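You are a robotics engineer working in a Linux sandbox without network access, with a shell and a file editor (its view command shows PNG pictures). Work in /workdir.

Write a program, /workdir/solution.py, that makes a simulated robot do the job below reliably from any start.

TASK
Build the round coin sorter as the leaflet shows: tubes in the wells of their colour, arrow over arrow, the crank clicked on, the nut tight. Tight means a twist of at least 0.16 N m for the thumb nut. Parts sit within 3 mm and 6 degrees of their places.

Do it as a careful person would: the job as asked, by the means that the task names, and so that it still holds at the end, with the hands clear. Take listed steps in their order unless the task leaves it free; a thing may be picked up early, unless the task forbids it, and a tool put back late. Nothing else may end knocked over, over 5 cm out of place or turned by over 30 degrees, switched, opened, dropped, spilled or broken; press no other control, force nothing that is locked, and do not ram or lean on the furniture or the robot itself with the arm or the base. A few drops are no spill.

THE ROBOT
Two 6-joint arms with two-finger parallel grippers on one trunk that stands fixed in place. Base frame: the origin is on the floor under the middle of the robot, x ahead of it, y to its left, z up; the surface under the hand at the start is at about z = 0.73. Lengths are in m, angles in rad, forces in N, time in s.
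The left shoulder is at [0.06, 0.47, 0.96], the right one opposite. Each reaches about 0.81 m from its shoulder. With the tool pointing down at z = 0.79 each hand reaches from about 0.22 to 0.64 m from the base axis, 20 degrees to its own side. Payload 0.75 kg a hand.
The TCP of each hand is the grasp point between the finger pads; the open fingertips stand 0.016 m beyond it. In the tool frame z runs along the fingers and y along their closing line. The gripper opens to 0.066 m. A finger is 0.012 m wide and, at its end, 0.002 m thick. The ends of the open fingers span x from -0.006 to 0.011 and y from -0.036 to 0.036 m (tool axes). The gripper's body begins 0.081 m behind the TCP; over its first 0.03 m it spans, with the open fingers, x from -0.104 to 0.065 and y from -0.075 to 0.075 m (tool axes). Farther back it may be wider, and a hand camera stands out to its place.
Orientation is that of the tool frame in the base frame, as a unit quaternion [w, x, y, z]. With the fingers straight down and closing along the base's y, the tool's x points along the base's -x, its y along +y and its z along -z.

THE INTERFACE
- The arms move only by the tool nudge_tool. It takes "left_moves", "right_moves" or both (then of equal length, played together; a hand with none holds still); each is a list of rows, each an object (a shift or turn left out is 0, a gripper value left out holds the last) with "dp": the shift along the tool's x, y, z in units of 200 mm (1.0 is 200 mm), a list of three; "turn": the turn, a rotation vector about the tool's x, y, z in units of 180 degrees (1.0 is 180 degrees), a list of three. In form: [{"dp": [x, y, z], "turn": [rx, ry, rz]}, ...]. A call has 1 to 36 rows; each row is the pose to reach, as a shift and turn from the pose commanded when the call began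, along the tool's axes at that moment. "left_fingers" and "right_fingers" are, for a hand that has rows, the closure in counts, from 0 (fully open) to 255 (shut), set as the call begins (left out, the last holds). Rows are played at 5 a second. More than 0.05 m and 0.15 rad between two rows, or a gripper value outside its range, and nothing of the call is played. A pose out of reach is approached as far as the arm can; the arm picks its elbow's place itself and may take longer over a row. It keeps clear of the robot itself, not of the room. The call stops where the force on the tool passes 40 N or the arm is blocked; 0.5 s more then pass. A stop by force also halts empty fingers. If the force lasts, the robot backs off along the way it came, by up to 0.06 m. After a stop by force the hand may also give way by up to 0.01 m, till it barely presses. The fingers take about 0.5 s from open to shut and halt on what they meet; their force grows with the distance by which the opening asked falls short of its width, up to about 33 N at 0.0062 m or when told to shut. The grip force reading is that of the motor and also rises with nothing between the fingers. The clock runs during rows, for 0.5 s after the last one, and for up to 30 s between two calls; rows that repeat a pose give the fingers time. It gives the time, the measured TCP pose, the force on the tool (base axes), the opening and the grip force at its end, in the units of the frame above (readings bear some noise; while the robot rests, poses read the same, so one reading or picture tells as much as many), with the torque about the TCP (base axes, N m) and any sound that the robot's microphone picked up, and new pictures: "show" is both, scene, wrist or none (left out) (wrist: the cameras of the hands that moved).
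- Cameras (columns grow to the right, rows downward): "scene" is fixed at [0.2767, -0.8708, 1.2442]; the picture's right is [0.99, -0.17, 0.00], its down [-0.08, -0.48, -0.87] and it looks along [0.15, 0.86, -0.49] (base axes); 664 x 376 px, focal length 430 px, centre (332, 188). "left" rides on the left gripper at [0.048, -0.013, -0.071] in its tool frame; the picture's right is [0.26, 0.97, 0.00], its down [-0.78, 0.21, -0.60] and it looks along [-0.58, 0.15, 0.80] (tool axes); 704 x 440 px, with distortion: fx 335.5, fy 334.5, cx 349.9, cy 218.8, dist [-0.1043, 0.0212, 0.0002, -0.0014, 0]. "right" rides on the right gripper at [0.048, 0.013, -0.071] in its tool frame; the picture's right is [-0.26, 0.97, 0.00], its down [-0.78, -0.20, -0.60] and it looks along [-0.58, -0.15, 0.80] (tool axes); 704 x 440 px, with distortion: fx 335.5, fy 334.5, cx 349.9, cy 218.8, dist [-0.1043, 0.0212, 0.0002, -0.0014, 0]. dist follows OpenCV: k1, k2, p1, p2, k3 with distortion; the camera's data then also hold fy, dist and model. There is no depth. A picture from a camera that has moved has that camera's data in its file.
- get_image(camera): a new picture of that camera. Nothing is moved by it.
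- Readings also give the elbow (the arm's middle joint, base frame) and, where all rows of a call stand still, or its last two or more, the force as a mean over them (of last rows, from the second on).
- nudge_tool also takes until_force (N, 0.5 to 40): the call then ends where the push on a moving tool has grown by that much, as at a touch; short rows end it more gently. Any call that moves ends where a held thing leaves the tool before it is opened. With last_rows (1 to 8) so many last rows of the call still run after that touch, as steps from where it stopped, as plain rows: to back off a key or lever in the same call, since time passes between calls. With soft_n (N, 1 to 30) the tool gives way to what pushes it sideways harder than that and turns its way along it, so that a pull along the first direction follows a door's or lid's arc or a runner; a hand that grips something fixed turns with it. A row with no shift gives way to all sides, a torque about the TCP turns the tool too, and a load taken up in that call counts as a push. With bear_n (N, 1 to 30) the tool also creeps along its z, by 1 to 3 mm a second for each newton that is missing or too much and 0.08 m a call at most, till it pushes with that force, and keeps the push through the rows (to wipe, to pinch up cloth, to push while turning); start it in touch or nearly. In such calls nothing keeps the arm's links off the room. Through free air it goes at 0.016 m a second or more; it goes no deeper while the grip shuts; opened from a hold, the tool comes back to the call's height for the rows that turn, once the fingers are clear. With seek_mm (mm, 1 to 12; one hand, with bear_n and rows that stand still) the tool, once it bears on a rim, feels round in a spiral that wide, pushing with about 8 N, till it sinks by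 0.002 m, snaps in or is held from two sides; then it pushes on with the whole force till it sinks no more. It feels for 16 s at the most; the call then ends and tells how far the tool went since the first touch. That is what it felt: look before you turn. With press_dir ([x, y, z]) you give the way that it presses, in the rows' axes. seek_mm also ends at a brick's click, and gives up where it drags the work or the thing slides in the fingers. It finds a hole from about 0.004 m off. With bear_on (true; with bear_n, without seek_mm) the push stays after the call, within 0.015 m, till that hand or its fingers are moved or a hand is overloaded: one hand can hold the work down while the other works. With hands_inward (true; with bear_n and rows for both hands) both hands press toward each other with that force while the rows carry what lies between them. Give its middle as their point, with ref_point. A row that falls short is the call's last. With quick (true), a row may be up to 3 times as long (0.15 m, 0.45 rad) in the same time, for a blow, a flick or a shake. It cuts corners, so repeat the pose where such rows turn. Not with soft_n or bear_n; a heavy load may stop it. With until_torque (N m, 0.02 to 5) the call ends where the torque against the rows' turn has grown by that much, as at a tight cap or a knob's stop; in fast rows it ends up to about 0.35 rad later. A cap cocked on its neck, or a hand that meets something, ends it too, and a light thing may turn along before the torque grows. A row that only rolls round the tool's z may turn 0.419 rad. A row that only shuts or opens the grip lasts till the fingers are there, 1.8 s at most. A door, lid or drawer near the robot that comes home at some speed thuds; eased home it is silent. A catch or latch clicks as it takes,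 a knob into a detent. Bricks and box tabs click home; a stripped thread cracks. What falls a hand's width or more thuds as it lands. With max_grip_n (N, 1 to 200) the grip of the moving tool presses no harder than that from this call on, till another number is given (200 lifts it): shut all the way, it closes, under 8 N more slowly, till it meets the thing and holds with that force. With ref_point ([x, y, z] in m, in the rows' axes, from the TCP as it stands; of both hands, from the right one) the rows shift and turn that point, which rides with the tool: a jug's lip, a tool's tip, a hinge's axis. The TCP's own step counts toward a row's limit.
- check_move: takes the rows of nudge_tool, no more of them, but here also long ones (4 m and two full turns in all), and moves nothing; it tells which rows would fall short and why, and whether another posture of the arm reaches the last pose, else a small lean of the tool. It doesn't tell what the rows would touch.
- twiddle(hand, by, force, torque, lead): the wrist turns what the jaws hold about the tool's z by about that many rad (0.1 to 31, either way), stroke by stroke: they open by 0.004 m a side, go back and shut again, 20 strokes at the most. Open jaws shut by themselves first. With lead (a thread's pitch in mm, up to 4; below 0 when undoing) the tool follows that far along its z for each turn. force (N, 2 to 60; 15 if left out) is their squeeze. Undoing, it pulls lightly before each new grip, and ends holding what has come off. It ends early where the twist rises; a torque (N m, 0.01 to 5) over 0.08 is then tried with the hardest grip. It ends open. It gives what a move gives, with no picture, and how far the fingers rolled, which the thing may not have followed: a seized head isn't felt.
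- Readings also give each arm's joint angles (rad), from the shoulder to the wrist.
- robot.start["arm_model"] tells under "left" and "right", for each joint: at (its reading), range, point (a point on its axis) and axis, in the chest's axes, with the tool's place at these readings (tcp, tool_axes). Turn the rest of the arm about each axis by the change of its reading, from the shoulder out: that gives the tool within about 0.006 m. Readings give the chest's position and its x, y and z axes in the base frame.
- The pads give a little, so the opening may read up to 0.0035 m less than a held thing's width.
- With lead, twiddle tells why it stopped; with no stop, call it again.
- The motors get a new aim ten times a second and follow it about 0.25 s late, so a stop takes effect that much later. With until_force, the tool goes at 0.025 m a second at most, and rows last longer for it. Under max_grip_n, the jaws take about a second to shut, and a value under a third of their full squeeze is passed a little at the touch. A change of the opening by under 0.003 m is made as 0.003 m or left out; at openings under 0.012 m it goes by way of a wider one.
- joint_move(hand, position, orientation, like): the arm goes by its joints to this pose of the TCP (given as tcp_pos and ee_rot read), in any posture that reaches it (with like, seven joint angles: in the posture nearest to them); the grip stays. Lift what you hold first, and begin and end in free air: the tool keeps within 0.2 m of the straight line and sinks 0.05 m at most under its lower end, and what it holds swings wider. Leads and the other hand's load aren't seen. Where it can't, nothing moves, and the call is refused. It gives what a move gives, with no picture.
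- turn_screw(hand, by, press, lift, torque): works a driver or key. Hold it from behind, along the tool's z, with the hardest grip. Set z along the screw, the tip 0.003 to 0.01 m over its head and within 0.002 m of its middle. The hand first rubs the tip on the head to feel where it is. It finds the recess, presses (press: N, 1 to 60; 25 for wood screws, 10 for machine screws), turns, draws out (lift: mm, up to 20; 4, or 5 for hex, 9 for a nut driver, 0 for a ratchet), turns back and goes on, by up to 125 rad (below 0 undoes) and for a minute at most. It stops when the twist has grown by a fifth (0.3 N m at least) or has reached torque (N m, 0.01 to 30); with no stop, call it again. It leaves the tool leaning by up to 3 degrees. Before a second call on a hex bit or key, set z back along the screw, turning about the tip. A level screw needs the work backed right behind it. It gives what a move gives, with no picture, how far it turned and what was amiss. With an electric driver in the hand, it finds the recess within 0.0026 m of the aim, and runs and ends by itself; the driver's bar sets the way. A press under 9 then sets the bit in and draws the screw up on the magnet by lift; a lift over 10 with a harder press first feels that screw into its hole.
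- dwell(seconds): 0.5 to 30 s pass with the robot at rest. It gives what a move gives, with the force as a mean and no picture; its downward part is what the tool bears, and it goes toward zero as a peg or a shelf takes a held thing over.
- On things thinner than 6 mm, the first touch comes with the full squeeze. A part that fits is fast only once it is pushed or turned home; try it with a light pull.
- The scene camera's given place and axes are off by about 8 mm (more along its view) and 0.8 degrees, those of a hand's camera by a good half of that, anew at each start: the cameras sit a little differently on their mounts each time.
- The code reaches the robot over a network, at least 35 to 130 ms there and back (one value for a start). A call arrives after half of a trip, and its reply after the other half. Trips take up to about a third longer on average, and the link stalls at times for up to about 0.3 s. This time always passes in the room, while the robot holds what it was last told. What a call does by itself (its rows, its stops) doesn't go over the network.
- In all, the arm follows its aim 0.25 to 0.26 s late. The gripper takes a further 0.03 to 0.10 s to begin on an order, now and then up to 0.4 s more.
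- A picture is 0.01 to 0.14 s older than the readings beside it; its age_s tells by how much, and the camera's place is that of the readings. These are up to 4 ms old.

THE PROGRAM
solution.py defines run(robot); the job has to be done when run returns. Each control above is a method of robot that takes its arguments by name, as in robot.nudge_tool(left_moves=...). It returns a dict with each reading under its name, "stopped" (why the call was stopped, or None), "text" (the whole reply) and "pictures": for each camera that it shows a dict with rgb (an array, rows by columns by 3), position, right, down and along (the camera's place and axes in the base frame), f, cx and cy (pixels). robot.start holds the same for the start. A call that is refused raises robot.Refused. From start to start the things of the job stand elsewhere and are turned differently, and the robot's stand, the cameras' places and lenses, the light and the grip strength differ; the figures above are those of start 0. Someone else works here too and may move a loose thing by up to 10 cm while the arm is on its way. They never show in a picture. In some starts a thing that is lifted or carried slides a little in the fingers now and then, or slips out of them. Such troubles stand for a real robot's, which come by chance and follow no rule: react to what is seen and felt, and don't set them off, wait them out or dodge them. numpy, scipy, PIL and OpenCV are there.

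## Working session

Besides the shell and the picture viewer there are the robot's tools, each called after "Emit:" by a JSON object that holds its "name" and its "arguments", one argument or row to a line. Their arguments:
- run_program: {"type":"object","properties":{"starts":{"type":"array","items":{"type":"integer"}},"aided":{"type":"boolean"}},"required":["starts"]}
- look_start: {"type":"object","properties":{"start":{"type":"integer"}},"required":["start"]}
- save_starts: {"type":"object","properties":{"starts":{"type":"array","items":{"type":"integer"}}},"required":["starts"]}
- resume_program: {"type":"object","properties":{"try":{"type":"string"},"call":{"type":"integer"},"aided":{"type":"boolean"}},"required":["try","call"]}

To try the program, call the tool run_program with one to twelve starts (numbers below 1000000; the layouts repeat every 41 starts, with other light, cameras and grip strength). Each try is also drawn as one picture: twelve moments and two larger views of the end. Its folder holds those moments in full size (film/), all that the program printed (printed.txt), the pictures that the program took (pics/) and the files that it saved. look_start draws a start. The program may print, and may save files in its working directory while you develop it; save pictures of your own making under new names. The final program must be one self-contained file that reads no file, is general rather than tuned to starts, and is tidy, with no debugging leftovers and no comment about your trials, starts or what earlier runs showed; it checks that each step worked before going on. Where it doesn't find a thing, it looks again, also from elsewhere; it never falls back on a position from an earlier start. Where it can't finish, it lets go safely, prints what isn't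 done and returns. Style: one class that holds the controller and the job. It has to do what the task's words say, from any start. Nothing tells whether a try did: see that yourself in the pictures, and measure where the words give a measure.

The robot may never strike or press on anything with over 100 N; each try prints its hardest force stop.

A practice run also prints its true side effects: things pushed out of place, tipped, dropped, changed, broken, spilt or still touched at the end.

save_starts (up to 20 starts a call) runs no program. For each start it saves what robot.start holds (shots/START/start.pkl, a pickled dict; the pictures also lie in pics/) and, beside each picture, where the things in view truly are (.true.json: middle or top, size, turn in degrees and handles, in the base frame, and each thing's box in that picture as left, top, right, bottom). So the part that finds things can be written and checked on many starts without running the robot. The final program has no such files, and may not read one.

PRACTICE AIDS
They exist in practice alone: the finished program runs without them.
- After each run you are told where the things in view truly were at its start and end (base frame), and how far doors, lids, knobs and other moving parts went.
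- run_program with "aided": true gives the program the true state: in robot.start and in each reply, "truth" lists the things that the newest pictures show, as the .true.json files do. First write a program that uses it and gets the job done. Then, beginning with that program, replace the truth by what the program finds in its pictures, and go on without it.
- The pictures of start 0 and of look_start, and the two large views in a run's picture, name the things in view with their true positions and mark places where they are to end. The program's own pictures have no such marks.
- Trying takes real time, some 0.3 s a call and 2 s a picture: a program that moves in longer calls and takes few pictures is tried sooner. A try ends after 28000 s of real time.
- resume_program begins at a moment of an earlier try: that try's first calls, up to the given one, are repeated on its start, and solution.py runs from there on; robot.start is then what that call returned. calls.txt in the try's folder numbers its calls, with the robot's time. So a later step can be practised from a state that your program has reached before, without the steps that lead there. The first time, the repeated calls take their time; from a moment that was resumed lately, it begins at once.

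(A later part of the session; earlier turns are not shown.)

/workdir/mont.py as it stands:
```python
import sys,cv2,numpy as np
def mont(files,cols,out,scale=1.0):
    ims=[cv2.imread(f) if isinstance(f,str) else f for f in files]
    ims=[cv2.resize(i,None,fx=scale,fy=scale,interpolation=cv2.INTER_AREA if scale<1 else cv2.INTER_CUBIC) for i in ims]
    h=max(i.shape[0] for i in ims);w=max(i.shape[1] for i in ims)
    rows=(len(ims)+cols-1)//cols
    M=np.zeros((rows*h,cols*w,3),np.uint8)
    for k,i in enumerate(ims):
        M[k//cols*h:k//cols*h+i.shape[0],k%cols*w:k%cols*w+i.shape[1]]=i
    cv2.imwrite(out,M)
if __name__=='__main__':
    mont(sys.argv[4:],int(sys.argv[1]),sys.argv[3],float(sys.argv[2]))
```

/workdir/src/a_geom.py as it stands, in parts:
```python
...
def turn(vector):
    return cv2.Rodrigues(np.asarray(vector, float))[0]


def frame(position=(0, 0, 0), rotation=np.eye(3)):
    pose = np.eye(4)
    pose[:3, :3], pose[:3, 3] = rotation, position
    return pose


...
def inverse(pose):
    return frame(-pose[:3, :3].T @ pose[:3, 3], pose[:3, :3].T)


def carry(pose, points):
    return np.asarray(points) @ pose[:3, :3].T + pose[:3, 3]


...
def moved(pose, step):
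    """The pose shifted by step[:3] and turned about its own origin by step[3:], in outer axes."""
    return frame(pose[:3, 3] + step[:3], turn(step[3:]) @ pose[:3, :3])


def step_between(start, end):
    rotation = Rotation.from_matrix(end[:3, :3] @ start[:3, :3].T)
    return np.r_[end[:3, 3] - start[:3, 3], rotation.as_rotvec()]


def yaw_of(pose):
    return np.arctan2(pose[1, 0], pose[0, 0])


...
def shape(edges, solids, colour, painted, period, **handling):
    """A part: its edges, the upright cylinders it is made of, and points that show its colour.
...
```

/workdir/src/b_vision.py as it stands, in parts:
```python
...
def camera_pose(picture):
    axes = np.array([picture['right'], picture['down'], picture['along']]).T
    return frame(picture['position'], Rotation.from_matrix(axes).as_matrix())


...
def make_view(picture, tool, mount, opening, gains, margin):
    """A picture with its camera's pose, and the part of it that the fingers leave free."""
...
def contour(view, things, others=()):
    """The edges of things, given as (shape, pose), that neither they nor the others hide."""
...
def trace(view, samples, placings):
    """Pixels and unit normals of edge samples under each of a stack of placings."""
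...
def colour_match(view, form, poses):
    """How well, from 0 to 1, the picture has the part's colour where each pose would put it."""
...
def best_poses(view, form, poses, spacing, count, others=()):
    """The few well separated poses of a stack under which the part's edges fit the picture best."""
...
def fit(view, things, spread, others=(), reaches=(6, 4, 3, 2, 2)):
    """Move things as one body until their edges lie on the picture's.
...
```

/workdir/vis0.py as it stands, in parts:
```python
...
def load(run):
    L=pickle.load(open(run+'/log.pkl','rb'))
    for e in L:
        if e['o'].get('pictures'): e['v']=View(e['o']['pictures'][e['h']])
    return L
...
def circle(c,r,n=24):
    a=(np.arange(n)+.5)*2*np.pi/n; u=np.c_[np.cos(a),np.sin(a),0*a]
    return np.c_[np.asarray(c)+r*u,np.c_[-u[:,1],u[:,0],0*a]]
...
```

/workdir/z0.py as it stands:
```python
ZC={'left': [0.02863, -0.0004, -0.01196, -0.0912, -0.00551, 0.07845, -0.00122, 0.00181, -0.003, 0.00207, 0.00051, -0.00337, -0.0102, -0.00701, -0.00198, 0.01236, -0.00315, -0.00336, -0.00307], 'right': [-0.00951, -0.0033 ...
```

```bash
cd /workdir; cat >> src/b_vision.py <<'E'


def sightings(view, form, centre, radius, yaws, spread, others=(), count=3):
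    """Fits of a part that stands upright near `centre`, the most convincing first."""
    spacing = 3 * MM if radius > 30 * MM else 1.5 * MM
    x, y = np.mgrid[-radius:radius + 1e-6:spacing, -radius:radius + 1e-6:spacing].reshape(2, -1)
    spots = centre + np.c_[x, y, 0 * x]
    if form.period:
        spots, yaws = np.tile(spots, (len(yaws), 1)), np.repeat(yaws, len(spots))
    else:
        toward = view.camera[:3, 3] - spots
        yaws = np.arctan2(toward[:, 1], toward[:, 0])
    poses = np.tile(np.eye(4), (len(spots), 1, 1))
    poses[:, :3, 3] = spots
    poses[:, 0, 0] = poses[:, 1, 1] = np.cos(yaws)
    poses[:, 1, 0], poses[:, 0, 1] = np.sin(yaws), -np.sin(yaws)
    poses = poses[colour_match(view, form, poses) > 0.3]
    fits = []
    for pose in best_poses(view, form, poses, spacing, count, others) if len(poses) else ():
        found = fit(view, [(form, pose)], spread, others, (8, 6, 4, 3, 2, 2))
        found.colour = colour_match(view, form, found.pose[None])[0]
        fits.append(found)
    return sorted(fits, key=lambda f: -f.share * np.sqrt(f.seen * f.colour))
E
cat > src/c_arm.py <<'E'


# ---------------------------------------------------------------- arms

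JOINTS = [0, 1, 3, 4, 5, 6]   # the readings that belong to real joints
HAND_LENGTH = 0.2             # from the wrist's centre to the TCP
REACH = 0.586                 # from the shoulder to the wrist's centre, the elbow still bent

# An arm's calibration: joint offsets, the camera's shift and turn on its mount, the sag of four
# joints per metre of lever, and the shift of the whole arm. These are their plausible sizes.
CALIBRATION_SPREAD = np.r_[0.02, 0.02, 0.02, [0.06] * 3, [0.004] * 3, [0.006] * 3, [0.015] * 4,
                           0.004, 0.004, 0.006]


def make_arm(side, start):
    model, chest = start['arm_model'][side], np.array(start['chest position'])
    axes = np.array(model['axis'])[JOINTS]
    tool = frame(chest + model['tcp'],
                 Rotation.from_matrix(np.transpose(model['tool_axes'])).as_matrix())
    points, zero = chest + np.array(model['point'])[JOINTS], np.array(model['at'])[JOINTS]
    return Record(side=side, axes=axes / np.linalg.norm(axes, axis=1)[:, None], points=points,
                  zero=zero, tool=tool, shoulder=points[1], calibration=np.zeros(19),
                  mount=inverse(tool) @ camera_pose(start['pictures'][side]),
                  joints=zero, command=None, friction=np.zeros((2, 6)), gains=np.ones(3),
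                  calibrated=False, held=None, grip=None)


def forward(arm, joints):
    """The tool's pose as the robot reckons it, and its Jacobian."""
    pose, axes, points = np.eye(4), [], []
    for axis, point, angle in zip(arm.axes, arm.points, joints - arm.zero):
        axes.append(pose[:3, :3] @ axis)
        points.append(carry(pose, point))
        rotation = turn(axis * angle)
        pose = pose @ frame(point - rotation @ point, rotation)
    pose = pose @ arm.tool
    return pose, np.vstack([np.cross(axes, pose[:3, 3] - points).T, np.transpose(axes)])


def true_forward(arm, joints, calibration=None):
    """Where the tool really is at these joint readings, and its Jacobian."""
    c = arm.calibration if calibration is None else calibration
    sag = forward(arm, joints)[1][2] * np.r_[0, c[12:16], 0]
    pose, jacobian = forward(arm, joints + c[:6] + sag)
    return frame(c[16:]) @ pose, jacobian


def true_mount(arm, calibration=None):
    return moved(arm.mount, (arm.calibration if calibration is None else calibration)[6:12])


def solve_joints(arm, model, pose, joints):
    """Joint angles near the given ones at which `model` puts the tool at the pose."""
    for _ in range(25):
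        now, jacobian = model(arm, joints)
        step = np.linalg.solve(jacobian.T @ jacobian + 1e-7 * np.eye(6),
                               jacobian.T @ step_between(now, pose))
        joints = joints + step / max(1, np.abs(step).max() / 0.4)
        if np.abs(step).max() < 1e-5:
            break
    return joints


def stretch(arm, pose):
    return np.linalg.norm(carry(pose, [0, 0, -HAND_LENGTH]) - arm.shoulder)


def heading(arm, point):
    return np.arctan2(point[1] - arm.shoulder[1], point[0] - arm.shoulder[0])


def lead(arm, joints, direction):
    """By how much each joint's command must lead it to overcome weight and friction."""
    weight = forward(arm, joints)[1][2] * [0, 0.048, 0.02, 0, 0.01, 0]
    friction = np.array([3.2, 7, 5.5, 2.5, 6, 4]) * 1e-3 + 0.6 * np.abs(weight)
    return weight + direction * friction + np.where(direction > 0, *arm.friction)


def hand_points(opening):
    """Points on the surface of the fingers, the gripper's body and the camera, in tool axes."""
    points = []
    for depth in (0, 4, 8, 12, 16, 22, 28, 36):
        far, near, thick = -1.5 - 0.36 * depth, 8.4 + 0.2 * depth, 2.5 + 0.44 * depth
        points += [(x, side * (opening / MM / 2 + y), 16 - depth) for side in (-1, 1)
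                   for x, y in ((far, 0), (near, 0), (near, thick), (3, thick), (far, 2.5))]
    points += [(x, y, -81) for x in range(-104, 66, 24) for y in range(-75, 76, 25)]
    points += [(x, y, z) for x, z in ((66, -57), (48, -70)) for y in range(-36, 37, 8)]
    return np.array(points) * MM


def clearance(points, things):
    """The least distance of each set of points from things given as (shape, pose)."""
    least = np.full(points.shape[:-2], 0.1)
    for form, pose in things:
        local = carry(inverse(pose), points)
        for solid in form.solids:
            radial = np.linalg.norm(local[..., :2] - solid.centre, axis=-1) - solid.radius
            for *centre, radius in solid.holes:
                radial = np.maximum(radial, radius - np.linalg.norm(local[..., :2] - centre, axis=-1))
            least = np.minimum(least, np.maximum(radial, local[..., 2] - solid.high).min(-1))
    return least
E
cat > lib.py <<'E'
import pickle,sys,time
from mont import mont
for f in 'a_geom','b_vision','c_arm': exec(compile(open('/workdir/src/%s.py'%f).read(),f,'exec'))
np.set_printoptions(suppress=True,linewidth=200,precision=2)
def overlay(view,things,others=(),S=2,crop=None,im=None,col=(0,255,0)):
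    if im is None:
        im=np.clip(view.image[:,:,::-1],0,255).astype(np.uint8); im[cv2.dilate(view.free,None)>view.free]=(255,0,255)
        im=cv2.resize(im,None,fx=S,fy=S,interpolation=cv2.INTER_CUBIC)
    M=contour(view,things,others); uv,n=trace(view,M,np.eye(4)[None]);uv=uv[0]
    for p in uv:
        if np.abs(p).max()<3000: cv2.circle(im,tuple(int(a) for a in np.round(((p+.5)*S-.5)*16)),12,col,-1,cv2.LINE_AA,4)
    if crop:
        c=np.clip(((uv.max(0)+uv.min(0))/2*S).astype(int),crop,np.array(im.shape[1::-1])-crop); im=im[c[1]-crop:c[1]+crop,c[0]-crop:c[0]+crop]
    return im
E
cat > t1.py <<'E'
from lib import *
from z0 import ZC
L=pickle.load(open('runs/004_start0/log.pkl','rb'));S=pickle.load(open('shots/0/start.pkl','rb'))
A={h:make_arm(h,S) for h in ZC}
for h in A: A[h].calibration=np.array(ZC[h])
def V(i):
    e=L[i];a=A[e['h']];pic=e['o']['pictures'][e['h']]
    q=solve_joints(a,forward,camera_pose(pic)@inverse(a.mount),np.array(e['o'][e['h']+'_joint angles'])[JOINTS])
    return make_view(pic,true_forward(a,q)[0],true_mount(a),e['o'][e['h']+'_opening'],np.ones(3),4)
if __name__=='__main__':
  SP=np.r_[.005,.005,.001,.003,.003,.2]
  for i,names in [(1,['base']),(56,['base']),(13,['gauge plate','thumb nut','crank']),(20,['thumb nut','collar']),(24,['hopper ring','collar','thumb nut']),(28,['crank','collar','thumb nut']),(41,list(TUBES)+['first pillar','coin wheel']),(44,list(TUBES)+['first pillar']),(47,['first pillar']),(51,['coin wheel','orange tube','first pillar'])]:
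    v=V(i)
    for n in names:
        f=SHAPES[n];t=time.time();z=.752 if n=='base' else .734
        c=np.array([.45,0 if n=='base' else .25 if L[i]['h']=='left' else -.3,z])
        R=sightings(v,f,c,.2,np.arange(-20,21,5)*DEG,SP,count=5 if 'pillar' in n else 2)
        print(i,n,'%.1fs'%(time.time()-t),' | '.join('%s y%.0f n%d s%.2f c%.2f'%(r.pose[:3,3]*1000,yaw_of(r.pose)/DEG*(f.period>0),r.seen,r.share,r.colour) for r in R))
E
python3 t1.py
```

```text
1 base 2.2s [476.47 -59.75 752.08] y0 n578 s0.97 c0.98 | [448.83 -88.21 752.83] y0 n526 s0.15 c0.64
56 base 1.7s [476.37 -59.81 752.26] y0 n613 s0.96 c0.98 | [ 503.73 -179.22  751.14] y6 n449 s0.23 c0.40
13 gauge plate 0.7s [ 516.15 -288.54  734.01] y-0 n889 s0.97 c0.98 | [ 514.02 -286.2   734.94] y2 n857 s0.30 c0.98
13 thumb nut 0.0s [ 514.35 -429.73  734.01] y0 n25 s0.72 c0.36 | [ 460.96 -265.42  734.39] y-0 n55 s0.25 c0.28
13 crank 0.2s [ 425.84 -227.62  734.03] y17 n91 s0.21 c0.30 | [ 454.68 -225.61  734.52] y-11 n158 s0.15 c0.31
20 thumb nut 0.1s [ 513.87 -428.94  734.46] y0 n82 s0.71 c0.98 | [ 514.87 -433.89  734.28] y0 n82 s0.22 c0.91
20 collar 0.0s [ 573.22 -349.44  733.83] y-0 n44 s0.32 c1.00 | [ 529.58 -349.16  734.  ] y-0 n12 s0.83 c0.00
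24 hopper ring 0.5s [ 333.95 -390.23  733.95] y-0 n332 s0.99 c0.98 | [ 328.41 -395.97  734.79] y-5 n328 s0.27 c0.39
24 collar 0.0s [ 299.33 -248.33  734.13] y-0 n69 s0.97 c1.00 | [ 463.87 -310.4   734.84] y-0 n86 s0.48 c0.35
24 thumb nut 0.0s [ 517.28 -429.73  734.1 ] y0 n39 s0.67 c0.87 | [ 506.4  -425.39  733.86] y0 n65 s0.42 c0.62
28 crank 0.2s [ 379.25 -228.13  733.77] y-0 n182 s0.81 c0.97 | [ 390.03 -229.07  736.87] y-11 n181 s0.23 c0.97
28 collar 0.1s [ 466.76 -266.83  733.86] y-0 n86 s0.30 c0.35 | [ 494.76 -243.1   735.6 ] y-0 n86 s0.29 c0.37
28 thumb nut 0.0s [ 404.7  -181.09  733.64] y-0 n83 s0.22 c0.61 | [ 465.27 -278.29  734.58] y-0 n83 s0.14 c0.30
41 purple tube 0.1s [320.52 212.03 733.44] y0 n133 s0.98 c0.86
41 green tube 0.0s 
41 orange tube 0.0s [320.52 344.43 733.45] y-0 n129 s0.98 c0.79 | [399.5  212.57 733.34] y0 n129 s0.31 c0.35
41 blue tube 0.0s [400.88 278.31 733.05] y-0 n121 s0.97 c0.62 | [400.86 278.3  733.07] y-0 n121 s0.97 c0.62
41 yellow tube 0.0s [400.78 211.87 733.06] y0 n157 s0.97 c0.43 | [392.29 210.62 733.85] y0 n157 s0.38 c0.66
41 teal tube 0.0s [320.36 145.63 733.33] y0 n152 s0.99 c0.94 | [319.58 153.19 732.87] y0 n153 s0.46 c0.45
41 red tube 0.0s [320.52 278.28 733.47] y-0 n149 s0.97 c0.86 | [319.77 273.29 734.26] y-0 n149 s0.42 c0.60
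41 white tube 0.1s [400.86 344.32 733.61] y-0 n85 s0.98 c0.97 | [321.35 211.9  727.14] y0 n139 s0.98 c0.36
41 first pillar 0.1s [504.87 199.81 734.42] y0 n83 s0.82 c0.93 | [570.04 139.54 734.11] y0 n85 s0.78 c0.95 | [569.78 139.62 734.32] y0 n85 s0.75 c0.95 | [570.1  199.73 734.19] y0 n85 s0.72 c0.95 | [541.74 200.77 734.25] y0 n83 s0.31 c0.97
41 coin wheel 0.6s [539.61 306.41 734.92] y-0 n299 s0.97 c0.78 | [539.59 306.4  734.95] y-0 n299 s0.97 c0.78
44 purple tube 0.1s [320.2  211.29 733.42] y0 n139 s0.99 c0.87 | [321.66 213.97 732.88] y0 n139 s0.47 c0.77
44 green tube 0.0s 
44 orange tube 0.0s [320.4  343.86 733.42] y-0 n119 s0.98 c0.92 | [400.86 216.24 734.17] y0 n127 s0.38 c0.27
44 blue tube 0.0s [400.71 277.8  733.64] y-0 n119 s0.92 c0.83
44 yellow tube 0.0s [400.64 211.38 733.76] y0 n155 s0.96 c0.77 | [395.15 215.32 734.97] y0 n155 s0.50 c0.64
44 teal tube 0.0s [320.25 145.02 733.67] y0 n155 s0.98 c0.83 | [323.03 150.45 731.83] y0 n155 s0.35 c0.71
44 red tube 0.0s [320.21 277.73 733.19] y-0 n111 s0.98 c0.91 | [325.73 277.77 733.56] y-0 n117 s0.47 c0.66
44 white tube 0.1s [318.99 209.96 727.7 ] y0 n144 s0.99 c0.35 | [464.98  52.78 735.  ] y0 n105 s0.34 c0.53
44 first pillar 0.1s [505.34 199.49 734.52] y0 n83 s0.88 c0.94 | [505.74 139.07 733.95] y0 n83 s0.82 c0.96 | [570.66 139.18 734.3 ] y0 n64 s0.88 c0.98 | [572.92 137.95 734.59] y0 n59 s0.66 c0.97 | [559.25 146.21 732.97] y0 n74 s0.45 c0.99
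47 first pillar 0.1s [569.38 200.73 733.76] y0 n81 s0.98 c0.94 | [504.59 200.85 734.32] y0 n83 s0.93 c0.92 | [569.41 141.19 733.95] y0 n81 s0.91 c0.93 | [504.6  141.03 733.8 ] y0 n81 s0.95 c0.80 | [565.14 204.69 733.92] y0 n81 s0.37 c0.92
51 coin wheel 0.7s [539.48 306.71 733.48] y-0 n282 s0.96 c0.95 | [492.   279.3  733.56] y-0 n184 s0.29 c0.88
51 orange tube 0.1s [518.64 324.12 733.27] y-0 n123 s0.17 c0.80 | [551.43 309.51 733.64] y-0 n127 s0.19 c0.41
51 first pillar 0.1s [504.56 200.39 734.07] y0 n22 s1.00 c0.86 | [502.27 210.58 734.05] y0 n28 s0.54 c0.85 | [507.56 187.32 733.94] y0 n15 s0.60 c0.48 | [531.97 422.48 733.54] y-0 n69 s0.22 c0.52 | [585.17 387.62 734.  ] y-0 n24 s0.25 c0.00
```

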